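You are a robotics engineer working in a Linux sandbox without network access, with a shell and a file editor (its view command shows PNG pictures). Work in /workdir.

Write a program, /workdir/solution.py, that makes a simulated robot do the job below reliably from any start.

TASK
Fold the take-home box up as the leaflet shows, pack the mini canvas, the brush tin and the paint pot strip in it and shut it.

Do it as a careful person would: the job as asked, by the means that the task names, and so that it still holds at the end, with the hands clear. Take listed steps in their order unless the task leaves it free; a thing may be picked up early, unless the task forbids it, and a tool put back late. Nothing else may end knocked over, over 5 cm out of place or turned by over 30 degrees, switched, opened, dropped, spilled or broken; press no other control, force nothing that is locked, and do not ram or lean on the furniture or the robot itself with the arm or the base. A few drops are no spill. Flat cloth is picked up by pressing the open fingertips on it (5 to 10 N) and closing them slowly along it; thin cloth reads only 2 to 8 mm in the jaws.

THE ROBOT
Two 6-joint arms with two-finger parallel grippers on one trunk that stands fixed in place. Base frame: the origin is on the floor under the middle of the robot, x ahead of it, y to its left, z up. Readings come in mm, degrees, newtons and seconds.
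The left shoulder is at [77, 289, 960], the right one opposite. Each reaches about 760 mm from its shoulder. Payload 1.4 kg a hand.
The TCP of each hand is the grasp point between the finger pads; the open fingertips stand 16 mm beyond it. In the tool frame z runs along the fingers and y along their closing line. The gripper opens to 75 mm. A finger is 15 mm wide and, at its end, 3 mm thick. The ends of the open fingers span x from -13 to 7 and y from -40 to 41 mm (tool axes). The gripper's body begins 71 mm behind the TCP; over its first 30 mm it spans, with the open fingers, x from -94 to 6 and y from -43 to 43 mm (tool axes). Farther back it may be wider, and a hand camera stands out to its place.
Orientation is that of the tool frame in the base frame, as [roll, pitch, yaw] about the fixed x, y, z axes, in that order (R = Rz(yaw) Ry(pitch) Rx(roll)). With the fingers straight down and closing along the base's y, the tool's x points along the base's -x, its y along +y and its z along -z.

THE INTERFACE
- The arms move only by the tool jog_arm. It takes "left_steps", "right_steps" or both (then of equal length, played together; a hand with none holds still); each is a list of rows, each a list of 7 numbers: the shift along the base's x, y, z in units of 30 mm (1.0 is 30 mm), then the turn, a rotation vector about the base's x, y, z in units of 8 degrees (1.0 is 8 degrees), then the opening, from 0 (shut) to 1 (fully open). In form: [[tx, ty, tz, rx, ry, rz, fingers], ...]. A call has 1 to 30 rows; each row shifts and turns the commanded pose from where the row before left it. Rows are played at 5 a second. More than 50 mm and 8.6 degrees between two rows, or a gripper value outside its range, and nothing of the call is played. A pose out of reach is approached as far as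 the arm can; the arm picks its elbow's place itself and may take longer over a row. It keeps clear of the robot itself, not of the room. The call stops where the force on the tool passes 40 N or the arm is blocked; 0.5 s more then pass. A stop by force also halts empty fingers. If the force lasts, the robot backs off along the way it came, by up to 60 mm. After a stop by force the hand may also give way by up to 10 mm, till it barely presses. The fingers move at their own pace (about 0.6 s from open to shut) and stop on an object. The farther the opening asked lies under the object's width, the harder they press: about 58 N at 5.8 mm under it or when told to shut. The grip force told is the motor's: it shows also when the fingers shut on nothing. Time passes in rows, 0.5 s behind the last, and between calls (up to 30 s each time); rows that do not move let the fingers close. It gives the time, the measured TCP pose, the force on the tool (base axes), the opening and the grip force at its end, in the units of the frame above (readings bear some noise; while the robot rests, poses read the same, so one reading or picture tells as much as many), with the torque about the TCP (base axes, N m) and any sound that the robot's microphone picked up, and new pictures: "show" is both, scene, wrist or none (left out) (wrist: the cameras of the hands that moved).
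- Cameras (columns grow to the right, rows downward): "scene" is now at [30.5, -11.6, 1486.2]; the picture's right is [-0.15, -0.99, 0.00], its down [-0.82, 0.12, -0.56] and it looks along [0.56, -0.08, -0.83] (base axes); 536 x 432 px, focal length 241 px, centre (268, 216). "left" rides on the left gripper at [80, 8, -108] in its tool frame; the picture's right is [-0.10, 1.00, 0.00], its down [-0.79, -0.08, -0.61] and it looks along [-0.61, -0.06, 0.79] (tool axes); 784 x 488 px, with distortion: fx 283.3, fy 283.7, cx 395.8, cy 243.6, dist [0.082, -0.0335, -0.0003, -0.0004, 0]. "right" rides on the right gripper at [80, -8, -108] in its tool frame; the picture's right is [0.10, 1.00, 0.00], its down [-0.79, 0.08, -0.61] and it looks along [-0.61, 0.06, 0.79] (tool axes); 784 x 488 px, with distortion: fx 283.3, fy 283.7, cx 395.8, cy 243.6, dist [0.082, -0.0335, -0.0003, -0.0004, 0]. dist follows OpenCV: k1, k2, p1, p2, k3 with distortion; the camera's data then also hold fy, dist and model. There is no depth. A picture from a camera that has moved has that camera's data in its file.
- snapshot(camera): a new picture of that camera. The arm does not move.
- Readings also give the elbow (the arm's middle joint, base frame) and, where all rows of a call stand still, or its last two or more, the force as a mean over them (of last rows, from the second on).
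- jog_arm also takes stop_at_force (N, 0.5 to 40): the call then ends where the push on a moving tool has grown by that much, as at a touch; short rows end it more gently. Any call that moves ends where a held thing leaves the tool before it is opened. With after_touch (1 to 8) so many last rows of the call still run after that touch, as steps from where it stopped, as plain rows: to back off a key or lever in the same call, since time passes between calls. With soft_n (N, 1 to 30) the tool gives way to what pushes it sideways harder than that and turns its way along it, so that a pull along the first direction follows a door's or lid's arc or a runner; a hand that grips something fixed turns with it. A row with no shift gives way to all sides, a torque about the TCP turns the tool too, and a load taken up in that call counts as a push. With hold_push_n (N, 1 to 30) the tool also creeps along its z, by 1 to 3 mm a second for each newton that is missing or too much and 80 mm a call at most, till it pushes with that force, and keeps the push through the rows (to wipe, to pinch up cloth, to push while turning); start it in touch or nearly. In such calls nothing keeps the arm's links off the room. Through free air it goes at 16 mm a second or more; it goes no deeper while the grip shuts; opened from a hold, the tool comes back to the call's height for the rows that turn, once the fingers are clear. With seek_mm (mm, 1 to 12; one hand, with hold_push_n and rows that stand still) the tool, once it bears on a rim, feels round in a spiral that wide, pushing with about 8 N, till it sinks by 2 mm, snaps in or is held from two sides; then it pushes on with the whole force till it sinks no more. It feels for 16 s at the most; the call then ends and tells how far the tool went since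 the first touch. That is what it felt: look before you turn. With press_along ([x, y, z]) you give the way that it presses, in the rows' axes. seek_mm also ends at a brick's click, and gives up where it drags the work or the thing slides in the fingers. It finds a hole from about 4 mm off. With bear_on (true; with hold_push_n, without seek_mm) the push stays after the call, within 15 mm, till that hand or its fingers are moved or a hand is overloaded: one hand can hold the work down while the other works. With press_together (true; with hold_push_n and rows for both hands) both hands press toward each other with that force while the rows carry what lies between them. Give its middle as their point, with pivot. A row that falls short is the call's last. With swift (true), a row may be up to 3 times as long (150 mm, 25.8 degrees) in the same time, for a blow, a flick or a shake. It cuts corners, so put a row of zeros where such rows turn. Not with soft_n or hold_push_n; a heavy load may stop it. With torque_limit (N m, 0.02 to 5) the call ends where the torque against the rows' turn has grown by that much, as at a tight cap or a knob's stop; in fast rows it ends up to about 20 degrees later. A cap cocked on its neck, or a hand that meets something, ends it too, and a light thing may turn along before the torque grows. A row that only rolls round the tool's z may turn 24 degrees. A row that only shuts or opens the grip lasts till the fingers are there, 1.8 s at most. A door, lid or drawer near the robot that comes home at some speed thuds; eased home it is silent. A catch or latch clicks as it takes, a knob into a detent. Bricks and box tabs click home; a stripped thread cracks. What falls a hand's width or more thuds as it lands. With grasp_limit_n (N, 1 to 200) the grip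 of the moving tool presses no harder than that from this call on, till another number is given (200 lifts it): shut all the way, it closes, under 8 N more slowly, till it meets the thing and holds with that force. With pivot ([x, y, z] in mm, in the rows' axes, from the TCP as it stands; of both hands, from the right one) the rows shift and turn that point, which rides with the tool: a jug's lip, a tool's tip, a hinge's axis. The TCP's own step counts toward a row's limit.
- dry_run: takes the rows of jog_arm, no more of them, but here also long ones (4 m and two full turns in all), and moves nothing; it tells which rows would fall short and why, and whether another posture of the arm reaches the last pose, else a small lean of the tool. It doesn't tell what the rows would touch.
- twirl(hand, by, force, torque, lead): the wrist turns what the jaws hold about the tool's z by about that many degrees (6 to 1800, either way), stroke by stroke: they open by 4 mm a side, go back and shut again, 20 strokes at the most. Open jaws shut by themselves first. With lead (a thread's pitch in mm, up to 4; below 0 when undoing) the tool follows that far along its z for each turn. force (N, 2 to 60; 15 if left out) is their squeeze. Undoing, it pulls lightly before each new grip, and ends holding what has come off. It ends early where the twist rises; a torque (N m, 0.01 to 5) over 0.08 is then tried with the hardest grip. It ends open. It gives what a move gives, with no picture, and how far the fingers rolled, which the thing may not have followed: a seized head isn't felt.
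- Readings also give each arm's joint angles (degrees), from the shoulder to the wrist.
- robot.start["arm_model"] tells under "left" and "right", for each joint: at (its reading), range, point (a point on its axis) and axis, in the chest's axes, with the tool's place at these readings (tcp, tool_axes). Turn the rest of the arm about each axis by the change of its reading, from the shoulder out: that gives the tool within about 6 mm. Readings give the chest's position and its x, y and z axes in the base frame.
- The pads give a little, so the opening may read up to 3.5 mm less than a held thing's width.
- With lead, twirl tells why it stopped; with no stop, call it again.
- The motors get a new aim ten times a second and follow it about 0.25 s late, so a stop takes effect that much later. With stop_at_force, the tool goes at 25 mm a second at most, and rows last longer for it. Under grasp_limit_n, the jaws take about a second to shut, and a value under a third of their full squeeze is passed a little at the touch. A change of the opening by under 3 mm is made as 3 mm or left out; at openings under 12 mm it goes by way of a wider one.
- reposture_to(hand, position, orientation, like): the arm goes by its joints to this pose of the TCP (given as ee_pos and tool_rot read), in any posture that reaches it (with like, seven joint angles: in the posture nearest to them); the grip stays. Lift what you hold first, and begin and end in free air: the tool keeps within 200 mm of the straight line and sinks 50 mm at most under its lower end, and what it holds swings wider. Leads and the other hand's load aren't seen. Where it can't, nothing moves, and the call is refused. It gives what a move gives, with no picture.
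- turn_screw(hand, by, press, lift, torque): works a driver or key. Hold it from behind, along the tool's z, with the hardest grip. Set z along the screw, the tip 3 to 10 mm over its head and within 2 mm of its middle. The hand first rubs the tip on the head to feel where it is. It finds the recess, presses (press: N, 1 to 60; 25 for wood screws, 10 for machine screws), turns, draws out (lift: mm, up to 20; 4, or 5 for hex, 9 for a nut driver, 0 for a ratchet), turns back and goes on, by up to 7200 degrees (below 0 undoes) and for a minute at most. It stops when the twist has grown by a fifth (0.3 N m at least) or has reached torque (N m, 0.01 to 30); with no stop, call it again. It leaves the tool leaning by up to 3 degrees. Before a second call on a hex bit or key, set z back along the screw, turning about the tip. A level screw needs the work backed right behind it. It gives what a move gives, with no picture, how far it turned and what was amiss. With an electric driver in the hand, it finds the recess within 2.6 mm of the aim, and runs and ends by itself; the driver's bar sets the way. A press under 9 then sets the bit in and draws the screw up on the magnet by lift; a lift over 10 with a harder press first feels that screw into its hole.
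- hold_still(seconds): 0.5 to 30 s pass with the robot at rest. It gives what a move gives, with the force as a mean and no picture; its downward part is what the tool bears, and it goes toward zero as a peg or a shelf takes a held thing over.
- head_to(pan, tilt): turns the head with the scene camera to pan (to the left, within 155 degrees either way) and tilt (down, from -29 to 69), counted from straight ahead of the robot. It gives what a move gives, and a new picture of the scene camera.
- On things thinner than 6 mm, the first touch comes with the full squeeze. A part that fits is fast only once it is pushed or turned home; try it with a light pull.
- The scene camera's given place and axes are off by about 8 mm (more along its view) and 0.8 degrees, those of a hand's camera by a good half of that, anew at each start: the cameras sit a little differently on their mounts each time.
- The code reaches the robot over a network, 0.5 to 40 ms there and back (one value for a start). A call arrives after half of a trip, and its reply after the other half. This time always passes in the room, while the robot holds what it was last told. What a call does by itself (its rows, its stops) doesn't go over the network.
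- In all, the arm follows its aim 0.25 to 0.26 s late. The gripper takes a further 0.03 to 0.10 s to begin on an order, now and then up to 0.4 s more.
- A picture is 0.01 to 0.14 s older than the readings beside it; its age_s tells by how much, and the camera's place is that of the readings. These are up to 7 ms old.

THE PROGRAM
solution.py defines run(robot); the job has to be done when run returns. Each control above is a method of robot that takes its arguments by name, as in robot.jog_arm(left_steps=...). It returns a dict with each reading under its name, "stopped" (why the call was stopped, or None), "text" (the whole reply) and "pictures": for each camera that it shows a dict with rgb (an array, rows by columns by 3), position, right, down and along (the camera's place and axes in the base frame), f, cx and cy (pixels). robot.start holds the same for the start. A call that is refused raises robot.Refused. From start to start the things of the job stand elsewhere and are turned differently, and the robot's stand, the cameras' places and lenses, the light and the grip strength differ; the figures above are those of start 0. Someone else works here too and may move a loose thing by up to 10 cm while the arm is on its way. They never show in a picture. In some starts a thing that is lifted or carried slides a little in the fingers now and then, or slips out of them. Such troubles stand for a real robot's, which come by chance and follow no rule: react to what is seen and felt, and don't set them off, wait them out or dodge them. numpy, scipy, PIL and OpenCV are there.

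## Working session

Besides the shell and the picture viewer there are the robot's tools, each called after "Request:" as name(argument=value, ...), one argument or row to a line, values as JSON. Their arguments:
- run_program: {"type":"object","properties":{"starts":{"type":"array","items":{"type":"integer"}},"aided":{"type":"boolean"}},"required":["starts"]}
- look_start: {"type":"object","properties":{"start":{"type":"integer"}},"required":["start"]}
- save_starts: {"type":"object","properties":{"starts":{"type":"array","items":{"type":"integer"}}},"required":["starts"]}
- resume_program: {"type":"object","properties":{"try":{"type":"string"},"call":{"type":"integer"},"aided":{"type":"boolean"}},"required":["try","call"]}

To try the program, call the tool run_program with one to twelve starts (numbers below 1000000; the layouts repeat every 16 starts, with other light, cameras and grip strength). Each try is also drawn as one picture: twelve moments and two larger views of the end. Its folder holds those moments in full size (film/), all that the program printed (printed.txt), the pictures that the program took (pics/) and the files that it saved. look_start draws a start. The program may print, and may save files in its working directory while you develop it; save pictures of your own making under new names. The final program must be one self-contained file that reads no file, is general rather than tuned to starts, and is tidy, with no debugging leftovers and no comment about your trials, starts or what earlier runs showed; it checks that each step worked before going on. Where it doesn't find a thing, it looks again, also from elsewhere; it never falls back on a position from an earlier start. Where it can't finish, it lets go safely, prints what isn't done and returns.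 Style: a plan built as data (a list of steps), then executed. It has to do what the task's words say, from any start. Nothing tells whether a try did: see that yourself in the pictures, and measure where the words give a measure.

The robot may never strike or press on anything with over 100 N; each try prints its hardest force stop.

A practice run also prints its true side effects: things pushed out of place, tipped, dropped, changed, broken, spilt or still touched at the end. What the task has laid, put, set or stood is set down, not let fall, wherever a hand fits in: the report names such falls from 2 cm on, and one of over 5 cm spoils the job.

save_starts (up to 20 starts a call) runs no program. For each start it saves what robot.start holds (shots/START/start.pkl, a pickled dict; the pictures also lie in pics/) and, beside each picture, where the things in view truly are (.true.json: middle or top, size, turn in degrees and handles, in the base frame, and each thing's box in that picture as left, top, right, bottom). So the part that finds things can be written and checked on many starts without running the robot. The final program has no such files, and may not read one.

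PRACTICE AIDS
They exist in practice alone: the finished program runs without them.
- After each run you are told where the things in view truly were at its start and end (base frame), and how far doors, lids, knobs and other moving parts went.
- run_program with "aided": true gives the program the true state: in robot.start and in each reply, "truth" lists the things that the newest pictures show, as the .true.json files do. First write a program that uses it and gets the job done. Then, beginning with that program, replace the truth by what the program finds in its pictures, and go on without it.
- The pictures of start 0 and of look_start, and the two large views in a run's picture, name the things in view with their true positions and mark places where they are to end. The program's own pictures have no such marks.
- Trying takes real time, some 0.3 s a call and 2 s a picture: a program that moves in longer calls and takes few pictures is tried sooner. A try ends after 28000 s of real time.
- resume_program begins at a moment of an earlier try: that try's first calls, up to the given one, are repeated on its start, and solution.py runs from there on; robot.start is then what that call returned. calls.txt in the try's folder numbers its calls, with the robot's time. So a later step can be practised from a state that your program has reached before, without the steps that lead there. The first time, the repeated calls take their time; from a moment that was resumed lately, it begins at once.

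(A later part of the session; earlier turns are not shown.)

```bash
cd /workdir/dev; wc -l *.py *.sh; cat b.sh mk.sh; cat kin.py cam.py model.py
```

```text
   318 arm.py
    85 base0.py
    40 cam.py
     2 cur.py
    43 devjob.py
    63 devtools.py
    16 e1.py
    29 e2.py
    53 e3.py
    26 e4.py
    25 e5.py
    31 e6.py
    34 e7.py
    99 fit0.py
   461 job.py
    70 kin.py
     9 lg.py
    26 load.py
    60 mock.py
    40 model.py
    34 r1.py
     7 r2.py
    15 r3.py
    14 r4.py
    22 r5.py
     1 resume.py
    24 sheet.py
    16 t1.py
     9 t10.py
    12 t11.py
    12 t12.py
    11 t13.py
    32 t2.py
    12 t3.py
    13 t4.py
    18 t5.py
    29 t6.py
    31 t7.py
    21 t8.py
    37 t9.py
    60 xp.py
     6 b.sh
     2 mk.sh
     9 res.sh
  1977 total
#!/bin/bash
# b.sh RUN CK  < run-body
cd /workdir/dev; cat > cur.py
if [ "$1" = "-" ]; then echo > resume.py; else ./res.sh $1 $2; fi
./mk.sh kin.py cam.py model.py fit0.py arm.py job.py devtools.py xp.py devjob.py resume.py cur.py
python3 mock.py 2>&1 | tail -${TAIL:-12} | cut -c1-220
#!/bin/bash
cd /workdir/dev; cat "$@" > ../solution.py; python3 -m py_compile ../solution.py
import numpy as np
from scipy.spatial.transform import Rotation as Rot

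def unit(v):
    v = np.asarray(v, float)
    return v / np.linalg.norm(v)

def rot(axis, deg):
    x, y, z = unit(axis)
    a = np.radians(deg)
    K = np.array([[0, -z, y], [z, 0, -x], [-y, x, 0]])
    return np.eye(3) + np.sin(a) * K + (1 - np.cos(a)) * K @ K

def rpy(r):
    return Rot.from_euler('xyz', r, degrees=True).as_matrix()

def rotvec(R):
    return Rot.from_matrix(R).as_rotvec(degrees=True)

def from_rotvec(w):
    return Rot.from_rotvec(w, degrees=True).as_matrix()

DOWN = np.diag([-1.0, 1.0, -1.0])
X, Y, Z = np.eye(3)
USED = [0, 1, 3, 4, 5, 6]

class Kin:
    def __init__(self, start, hand):
        m = start['arm_model'][hand]
        chest = np.array(start['chest position'], float)
        self.at = np.array(m['at'])[USED]
        self.range = np.array(m['range'])[USED]
        self.point = np.array(m['point'])[USED] + chest
        self.axis = np.array([unit(m['axis'][i]) for i in USED])
        self.tcp = np.array(m['tcp']) + chest
        u, _, v = np.linalg.svd(np.array(m['tool_axes']).T)
        self.axes = u @ v

    def chain(self, q):
        R, t = np.eye(3), np.zeros(3)
        points, axes = [], []
        for p, a, d in zip(self.point, self.axis, q - self.at):
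            points.append(R @ p + t)
            axes.append(R @ a)
            Q = rot(a, d)
            t = R @ (p - Q @ p) + t
            R = R @ Q
        return R @ self.tcp + t, R @ self.axes, np.array(points), np.array(axes)

    def fk(self, q):
        return self.chain(np.asarray(q, float))[:2]

    def jac(self, q):
        p, R, pts, axs = self.chain(np.asarray(q, float))
        return np.vstack([np.cross(axs, p - pts).T * np.pi / 180, axs.T])

    def ik(self, p, R, q0=None, clip=True):
        q = np.array(self.at if q0 is None else q0, float)
        W = np.array([1, 1, 1, 3, 3, 3.0])
        for _ in range(60):
            p1, R1, pts, axs = self.chain(q)
            e = np.r_[p - p1, rotvec(R @ R1.T)] * W
            if np.linalg.norm(e) < 0.02:
                break
            J = np.vstack([np.cross(axs, p1 - pts).T * np.pi / 180, axs.T]) * W[:, None]
            d = np.linalg.solve(J.T @ J + 0.01 * np.eye(6), J.T @ e)
            q = q + d * min(1, 20 / np.abs(d).max())
            if clip:
                q = np.clip(q, self.range[:, 0], self.range[:, 1])
        return q, np.linalg.norm(e)
import cv2

class Cam:
    def __init__(self, pic):
        self.rgb = np.asarray(pic['rgb'])
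        self.t = np.array(pic['position'], float)
        u, _, v = np.linalg.svd(np.array([pic['right'], pic['down'], pic['along']], float).T)
        self.R = u @ v
        self.f = np.array([pic['f'], pic.get('fy', pic['f'])], float)
        self.c = np.array([pic['cx'], pic['cy']], float)
        self.k = np.array(pic.get('dist', np.zeros(5)), float)

    def lens(self, p):
        x, y = p[..., 0] / p[..., 2], p[..., 1] / p[..., 2]
        r2 = x * x + y * y
        s = np.minimum(r2, 2.6)
        g = 1 + s * (self.k[0] + s * (self.k[1] + s * self.k[4]))
        u = x * g + 2 * self.k[2] * x * y + self.k[3] * (r2 + 2 * x * x)
        v = y * g + self.k[2] * (r2 + 2 * y * y) + 2 * self.k[3] * x * y
        return np.stack([u, v], -1) * self.f + self.c

    def project(self, P):
        p = (np.asarray(P, float) - self.t) @ self.R
        p[..., 2] = np.maximum(p[..., 2], 1.0)
        return self.lens(p)

    def ray(self, uv):
        uv = np.asarray(uv, float)
        p = np.concatenate([(uv - self.c) / self.f, np.ones(uv.shape[:-1] + (1,))], -1)
        for _ in range(15):
            p[..., :2] += (uv - self.lens(p)) / self.f
        return p @ self.R.T

    def on_plane(self, uv, z):
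        d = self.ray(uv)
        return self.t + d * ((z - self.t[2]) / d[..., 2:3])

    def warp(self, P, img=None):
        uv = self.project(P).astype(np.float32)
        return cv2.remap(self.rgb if img is None else img, uv[..., 0], uv[..., 1], cv2.INTER_LINEAR)
TABLE = 730.0
CARD = 2.8

def mirrored(half):
    return half + [(-x, y) for x, y in half[::-1]]

def make_panels():
    """name: (parent, hinge point, hinge axis, outline in the flat blank)."""
    p = {
        'base': (None, (0, 0), (0, 0), mirrored([(86.4, -91.6), (86.4, 91.6)])),
        'front': ('base', (0, -91.6), (-1, 0), mirrored([(87.4, -144.6), (87.4, -91.6)])),
        'top': ('front', (0, -144.6), (-1, 0), mirrored([(83.3, -151.4), (83.3, -144.6)])),
        'inner': ('top', (0, -151.4), (-1, 0), mirrored([(30.8, -200.6), (31.5, -203.4), (63.8, -203.4), (64.5, -200.6), (81, -200.6), (83.3, -151.4)])),
        'back': ('base', (0, 91.6), (1, 0), mirrored([(87, 91.6), (87, 144.4)])),
        'lid': ('back', (0, 144.4), (1, 0), mirrored([(82.5, 144.4), (82.5, 316)])),
        'flap': ('lid', (0, 316), (1, 0), mirrored([(76.5, 316), (66, 361)])),
    }
    for n, s in (('N', 1), ('F', -1)):
        def half(points):
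            return [(s * x, y) for x, y in points][::s]
        p['side' + n] = ('base', (s * 86.4, 0), (0, -s), half([(86.4, -88), (139.7, -88), (139.7, 88), (86.4, 88)]))
        p['fear' + n] = ('side' + n, (0, -88.2), (-1, 0), half([(89, -147.2), (128.5, -147.2), (138, -126.5), (138, -88), (89, -88)]))
        p['bear' + n] = ('side' + n, (0, 88.2), (1, 0), half([(89, 88), (138, 88), (138, 126), (128.5, 146.5), (89, 146.5)]))
        p['wing' + n] = ('lid', (s * 82.5, 0), (0, -s), half([(82.5, 147.5), (99.5, 155.5), (113, 172), (126, 197), (126, 287), (82.5, 309)]))
    return p

PANELS = make_panels()

def frames(angles):
    """Where each panel's flat coordinates lie in the box's frame: name -> (R, t)."""
    out = {}
    for name, (parent, point, axis, _) in PANELS.items():
        if parent is None:
            out[name] = (np.eye(3), np.zeros(3))
            continue
        R, t = out[parent]
        Q = rot([*axis, 0], angles.get(name, 0.0))
        h = np.array([*point, CARD / 2])
        out[name] = (R @ Q, R @ (h - Q @ h) + t)
    return out
```

```bash
cd /workdir/dev; cat arm.py
```

```text
VERBOSE = False
HANDS = ('left', 'right')
TIP = np.array([2.0, 0.0, 16.0])
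LINK_MASSES = (1.24, 0.85, 0.46, 0.35, 0.7)
ERROR_SIZE = np.r_[[2.5] * 6, [0.2, 0.15, 0.6], [1.0] * 3, [6.0] * 3, [0.08] * 6, [0.5] * 3]
ERROR_MEAN = np.r_[[0.0] * 6, [0.05, 0.0, 0.5], 0, 0, 0, 0, 0, 0, [0.2, 0.1, 0.05, 0.0, 0.1, 0.06], 0, 0, 0]

JOINT_STIFFNESS = np.radians([80e3, 80e3, 80e3, 10e3, 10e3, 10e3])

LINK_FLEX = np.array([0.04, 0.04, 0.04, 0.4, 0.4, 0.4])
MOST_LEAD = 100.0

class Arm:
    load = np.zeros(6)

    def __init__(self, start, name):
        self.name = name
        self.kin = Kin(start, name)
        self.read(start)
        cam = Cam(start['pictures'][name])
        p, R = np.array(start[name + '_ee_pos']), rpy(start[name + '_tool_rot'])
        self.mount_R, self.mount_t = R.T @ cam.R, R.T @ (cam.t - p)
        self.cmd = (p, R)
        self.goal = self.q.copy()
        self.side = np.zeros(6)
        self.up = np.array([0.42, 0.9, 0.75, 0.9, 0.8, 0.7])
        self.down = -np.array([0.42, 1.1, 1.2, 0.9, 0.8, 0.7])
        self.q_cmd = self.q.copy()
        self.opening = 75.0
        self.error = ERROR_MEAN.copy()
        self.fix = np.zeros(6)
        self.seen = []

    def read(self, reply):
        self.q = self.kin.ik(np.array(reply[self.name + '_ee_pos']), rpy(reply[self.name + '_tool_rot']), np.array(reply[self.name + '_joint angles'])[USED], clip=False)[0]
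        self.gap = reply[self.name + '_finger_gap']
        self.force = np.array(reply[self.name + '_force'])

    def gravity(self, q):
        p, R, pts, axs = self.kin.chain(q)
        at = [(pts[1] + pts[2]) / 2, (pts[2] + pts[3]) / 2, (pts[3] + pts[4]) / 2, pts[5], p + R @ [-35, 0, -85]]
        moment = [sum(m * (c - pts[j]) for m, c in zip(LINK_MASSES[j - 1:], at[j - 1:])) for j in (1, 2, 3)]
        return np.array([0, *(np.cross(m, -0.00981 * Z) @ a for m, a in zip(moment, axs[1:4])), 0, 0])

    def yielding(self, q, wrench):
        """How far the joints' aims must lead for the hand to push with this force (N) and torque (N mm)."""
        return self.torque(q, wrench) / JOINT_STIFFNESS + self.flex(q, wrench)

    def bearable(self, q, wrench):
        """The wrench, scaled down so that the aim doesn't lead so far that the arm counts as blocked."""
        lead = self.kin.jac(q) @ self.yielding(q, wrench)
        return wrench / max(1, np.linalg.norm(lead[:3]) / MOST_LEAD, np.linalg.norm(lead[3:]) / 21)

    def torque(self, q, wrench):
        return self.kin.jac(q).T @ (wrench * np.r_[[180 / np.pi] * 3, 1, 1, 1])

    def flex(self, q, wrench):
        return self.torque(q, wrench) * LINK_FLEX / 1000

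    def drag(self, q):
        return np.array([1, 0.4 + 0.125 * abs(self.gravity(q)[1]), 1, 1, 1, 1])

    def joint_error(self, load, side, e):
        return e[:6] + np.r_[0, e[6:9], 0, 0] * load - e[15:21] * side

    def true(self, q=None, side=None, e=None, load=None, fixed=True):
        q = self.q - self.flex(self.q, self.load) if q is None else q
        e = self.error if e is None else e
        p, R = self.kin.fk(q + self.joint_error(self.gravity(q) if load is None else load, self.side if side is None else side, e))
        Q, base = from_rotvec(e[9:12]), self.kin.point[0]
        p, R = Q @ (p - base) + base + e[12:15], Q @ R
        return (p + self.fix[3:], from_rotvec(self.fix[:3]) @ R) if fixed else (p, R)

    def tip(self):
        p, R = self.true()
        return p + R @ TIP

    def solve(self, p, R, q0=None, side=None):
        q0 = self.goal if q0 is None else q0
        e = self.error
        Q, base = from_rotvec(e[9:12]), self.kin.point[0]
        off = self.joint_error(self.gravity(q0), 0 * q0 if side is None else side, e)
        q, miss = self.kin.ik(Q.T @ (p - self.fix[3:] - e[12:15] - base) + base, Q.T @ from_rotvec(-self.fix[:3]) @ R, q0 + off, clip=False)
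        return q - self.joint_error(self.gravity(q - off), 0 * q0 if side is None else side, e), miss

    def reach(self, p, R):
        """Joint angles for a pose, found afresh, or None."""
        toward = p - self.kin.point[0]
        q = np.array([np.degrees(np.arctan2(toward[1], toward[0])), 25, 80, 70, 90, 0.0])
        q[5] = rotvec(self.kin.fk(q)[1].T @ R)[2]
        q, miss = self.solve(p, R, q)
        q = (q + 180) % 360 - 180
        return q if miss < 1 else None

    def slack(self, way):
        """The least room that the joints keep to their limits along these poses."""
        q, least = self.reach(*way[0][:2]), 90
        for p, R, *_ in way:
            if q is None:
                return -90
            q, miss = self.solve(p, R, q)
            hull = HAND_HULL @ R.T + p
            least = min(least, self.margin(q) if miss < 1 else -90, np.maximum(hull[:, 0] - 198, hull[:, 2] - 865).min() / 3)
        return least

    def margin(self, q):
        return np.min(np.minimum(q - self.kin.range[:, 0], self.kin.range[:, 1] - q) - [0, 0, 8, 0, 0, 0])

    def camera(self, pic):
        cam = Cam(pic)
        p, R = self.true()
        cam.R, cam.t = R @ from_rotvec(self.error[21:]) @ self.mount_R, p + R @ self.mount_t
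        cam.mask = hand_mask(cam, p, R, self.gap)
        return cam

    def learn(self, cam, cov):
        p, R = self.true()
        self.seen.append((self.q.copy(), self.side.copy(), self.gravity(self.q), cam.R.copy(), cam.t.copy(), cov))
        self.refit()

    def miss(self, obs, e):
        q, side, load, Rc, tc, cov = obs
        p, R = self.true(q, side, e, load, fixed=False)
        Q = Rc @ (R @ from_rotvec(e[21:]) @ self.mount_R).T
        return np.r_[rotvec(Q), tc - p - Q @ R @ self.mount_t]

    def refit(self):
        obs = self.seen[-14:]
        white = [np.linalg.inv(np.linalg.cholesky(2 * o[5] + np.diag([0.25] * 3 + [1.0] * 3) ** 2)) for o in obs]
        def res(e):
            return np.concatenate([w @ self.miss(o, e) for o, w in zip(obs, white)] + [(e - ERROR_MEAN) / ERROR_SIZE])
        e = self.error
        for _ in range(2):
            r = res(e)
            J = np.stack([(res(e + 0.01 * d) - r) / 0.01 for d in np.eye(len(e))], 1)
            w = np.r_[1 / np.sqrt(1 + (r[:-len(e)] / 2) ** 2), np.ones(len(e))]
            e = e - np.linalg.solve(J.T @ (J * w[:, None]), J.T @ (w * r))
        self.error = e

FINGER_PARTS = [
    [(7, 0, 16), (7, 1.6, 16), (-3, 0, 16), (-3, 1.6, 16), (7, 0, -4), (7, 5, -4), (-23, 0, -4), (-23, 5, -4)],
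    [(7, 0, -4), (7, 5, -4), (-23, 0, -4), (-23, 5, -4), (7, 0, -45), (7, 23, -45), (-64, 0, -45), (-64, 23, -45)],
    [(7, 0, -45), (7, 24, -45), (-64, 0, -45), (-64, 24, -45), (7, 0, -66), (7, 27, -66), (-80, 0, -66), (-80, 27, -66)],
    [(8, -40, -60), (8, 27, -60), (-80, -40, -60), (-80, 27, -60), (8, -40, -72), (8, 27, -72), (-80, -40, -72), (-80, 27, -72)],
]
BODY_PART = [(x, y, z) for x in (8, -94) for y in (-45, 45) for z in (-70, -150)]

HAND_HULL = np.array(BODY_PART + [(x, y, z) for x, z in ((102, -88), (102, -130), (-4, -270), (-84, -270)) for y in (-30, 30)], float)

def hand_parts(gap):
    parts = [(np.array(part, float) + [0, gap / 2, 0]) * [1, s, 1] for part in FINGER_PARTS for s in (1, -1)]
    return parts + [np.array(BODY_PART, float)]

def hand_mask(cam, p, R, gap, grow=4):
    mask = np.zeros(cam.rgb.shape[:2], np.uint8)
    for part in hand_parts(gap):
        uv = cam.project(part @ R.T + p)
        cv2.fillConvexPoly(mask, cv2.convexHull(np.clip(uv, -3000, 3000).astype(np.int32)), 1)
    return cv2.dilate(mask, np.ones((2 * grow + 1,) * 2, np.uint8))

def between(a, b, s):
    return a[0] + s * (b[0] - a[0]), from_rotvec(s * rotvec(b[1] @ a[1].T)) @ a[1]

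class Rig:
    def __init__(self, robot):
        self.robot = robot
        self.reply = robot.start
        self.arm = {h: Arm(robot.start, h) for h in HANDS}

    def take(self, reply):
        self.reply = reply
        for arm in self.arm.values():
            arm.read(reply)

    def joint_path(self, arm, way, speed):
        """way: list of (p, R[, opening[, wrench]]); gives joint goals, openings and wrenches, one for each row."""
        pose, q, opening, load, out = arm.true(arm.goal, 0 * arm.goal), arm.goal, arm.opening, arm.load, []
        for p, R, *rest in way:
            new = rest[0] if rest and rest[0] is not None else opening
            wrench = rest[1] if len(rest) > 1 else np.zeros(6)
            n = int(np.ceil(max(0.1, np.linalg.norm(p - pose[0]) / speed, np.linalg.norm(rotvec(R @ pose[1].T)) / min(6.0, 2 + speed / 5), np.linalg.norm(wrench[:3] - load[:3]) / 6)))
            for i in range(1, n + 1):
                q, miss = arm.solve(*between(pose, (p, R), i / n), q)
                if miss > 1 or arm.margin(q) < 0.5:
                    raise Trouble(f'the {arm.name} hand cannot reach {np.round(p)} {np.round(q)}')
                push = load + (wrench - load) * i / n
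                out.append((q, new, arm.bearable(q, push)))
            pose, opening, load = (p, R), new, wrench
        return out

    def play(self, paths, show=None, from_reading=False, **options):
        n = max(len(path) for path in paths.values())
        rows = {h: [] for h in paths}
        for i in range(n):
            steps = {}
            for h, path in paths.items():
                arm = self.arm[h]
                q, arm.opening, arm.load = path[min(i, len(path) - 1)]
                arm.side = np.clip(arm.side + (q - arm.goal) / 0.05, -1, 1)
                if from_reading:
                    off = q + arm.flex(q, arm.load) - arm.q + arm.error[15:21] * arm.side
                    arm.side = np.where(np.abs(off) > 0.15, np.sign(off), arm.side)
                arm.goal = q
                lead = np.where(arm.side > 0, arm.up, -arm.down) * arm.side * arm.drag(q) + arm.error[15:21] * arm.side
                arm.q_cmd = np.clip(q + lead + arm.yielding(q, arm.load), arm.kin.range[:, 0] + 0.4, arm.kin.range[:, 1] - 0.4)
                p, R = arm.kin.fk(arm.q_cmd)
                steps[h] = np.r_[(p - arm.cmd[0]) / 30, rotvec(R @ arm.cmd[1].T) / 8]
                arm.cmd = (p, R)
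            k = int(np.ceil(max(0.1, *(max(np.linalg.norm(s[:3]) / 1.6, np.linalg.norm(s[3:]) / 1.05) for s in steps.values()))))
            for h, s in steps.items():
                rows[h] += [[*map(float, s / k), float(np.clip(self.arm[h].opening / 75, 0, 1))]] * k
        n = len(rows[h])
        for i in range(0, n, 30):
            args = {h + '_steps': r[i:i + 30] for h, r in rows.items()}
            if show and i + 30 >= n:
                args['show'] = show
            self.take(self.robot.jog_arm(**args, **options))
            if self.reply['stopped'] or 'out of reach' in self.reply['text']:
                self.recover(paths)
                return False
        return True

    def recover(self, moved):
        """A stop sets both hands' aims to where they are; a hand that only held something takes up its push again."""
        for h, arm in self.arm.items():
            if h in moved or self.reply['stopped']:
                arm.cmd = arm.kin.fk(arm.q)
            if h in moved:
                arm.goal, arm.q_cmd, arm.side, arm.load = arm.q.copy(), arm.q.copy(), np.zeros(6), np.zeros(6)
        for h, arm in self.arm.items():
            if h not in moved and self.reply['stopped']:
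                self.play({h: [(arm.goal, arm.opening, arm.load * s) for s in (0.25, 0.5, 0.75, 1)]})

    def move(self, ways, speed=30, settle=0, **options):
        paths = {h: self.joint_path(self.arm[h], way, speed) for h, way in ways.items()}
        n = max(len(path) for path in paths.values()) + (4 if settle else 0)
        ok = self.play({h: path + path[-1:] * (n - len(path)) for h, path in paths.items()}, **options)
        for _ in range(settle if ok else 0):
            if not self.settle(list(ways)):
                break
        return ok

    def follow(self, h, way, most, speed=8, within=3.0, tries=4):
        """Follows waypoints against an unknown load, pushing the harder the more the hand lags; gives the last lag."""
        arm = self.arm[h]
        force = arm.load[:3]
        for p, R, opening, *_ in way:
            lever = np.vstack([np.eye(3), np.cross(R @ TIP, np.eye(3)).T])
            for n in range(tries):
                path = self.joint_path(arm, [(p, R, opening, lever @ force)], speed)
                self.play({h: path + path[-1:]}, from_reading=True)
                lag = p + R @ TIP - arm.tip()
                give = np.stack([(arm.kin.jac(arm.goal) @ arm.yielding(arm.goal, w))[:3] for w in lever.T], 1)
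                force = force + 0.55 * np.linalg.solve(give + 0.3 * np.eye(3), lag)
                force = force / max(1, np.linalg.norm(force) / most)
                if np.linalg.norm(lag) < within:
                    break
            if VERBOSE: self.job.tell(h, f'{n} f={np.round(self.job.R.T @ force)}')
        return lag

    def swing(self, goals):
        """Moves hands through free air by their joints; goals: hand -> (p, R, opening)."""
        paths = {}
        for h, (p, R, opening, *_) in goals.items():
            arm = self.arm[h]
            q = arm.reach(p, R)
            if q is None or arm.margin(q) < 0.5:
                raise Trouble(f'the {h} hand cannot reach {np.round(p)} {q}')
            (p0, R0), (p1, R1) = arm.kin.fk(arm.goal), arm.kin.fk(q)
            n = int(np.ceil(max(1, np.linalg.norm(p1 - p0) / 36, np.abs(q - arm.goal).max() / 7, np.linalg.norm(rotvec(R1 @ R0.T)) / 7)))
            paths[h] = [(arm.goal + (q - arm.goal) * i / n, opening, np.zeros(6)) for i in range(1, n + 1)]
        return self.play(paths)

    def go(self, h, p, R, *opening, **options):
        return self.move({h: [(np.array(p, float), R, *opening)]}, **options)

    def settle(self, hands, within=1.2):
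        paths = {}
        for h in hands:
            arm = self.arm[h]
            lead = (arm.q_cmd - arm.q) / arm.drag(arm.q)
            arm.up += 0.7 * np.where(arm.side > 0.99, np.clip(lead, 0.2, 2.2) - arm.up, 0)
            arm.down += 0.7 * np.where(arm.side < -0.99, np.clip(lead, -2.2, -0.2) - arm.down, 0)
            want, have = arm.true(arm.goal, 0 * arm.goal), arm.true()
            if np.linalg.norm(want[0] - have[0]) > within:
                off = arm.goal - (arm.q - arm.error[15:21] * arm.side)
                arm.side = np.where(np.abs(off) > 0.12, np.sign(off), arm.side)
                paths[h] = [(arm.goal, arm.opening, arm.load)] * 4
        return bool(paths) and self.play(paths)

    def picture(self, name):
        pic = self.robot.snapshot(camera=name)['pictures'][name]
        return self.arm[name].camera(pic) if name in HANDS else Cam(pic)

def tool(along, camera_side):
    z = unit(along)
    x = unit(np.array(camera_side, float) - z * (z @ camera_side))
    return np.c_[x, np.cross(z, x), z]

class Trouble(Exception):
    pass

def find_tips(cam, p, R, gap):
    out = []
    for s in (1, -1):
        u = cam.project(p + R @ [7, s * (gap / 2 + 1), 16])
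        x0, y0 = int(u[0]) - 30, int(u[1]) - 35
        w = cv2.resize(cam.rgb[y0:y0 + 80, x0:x0 + 60, 0].astype(np.float32), None, fx=4, fy=4, interpolation=cv2.INTER_CUBIC)
        _, label = cv2.connectedComponents((w < (np.percentile(w, 3) + np.percentile(w, 70)) / 2).astype(np.uint8))
        if not label[-1].any():
            return None
        ys, xs = np.nonzero(label == np.bincount(label[-1][label[-1] > 0]).argmax())
        top = ys.min()
        out.append([x0 + (xs[(ys >= top + 2) & (ys < top + 6)].mean() + 0.5) / 4 - 0.5, y0 + top / 4 - 0.5])
    r = cam.ray(np.array(out)) @ R
    A, span = np.c_[r[0], -r[1]], np.array([0, gap + 2.0, 0])
    k = np.linalg.lstsq(A, span, rcond=None)[0]
    return np.array([7, 0, 16]) - (r[0] * k[0] + r[1] * k[1]) / 2 if np.linalg.norm(A @ k - span) < 3 else None
```

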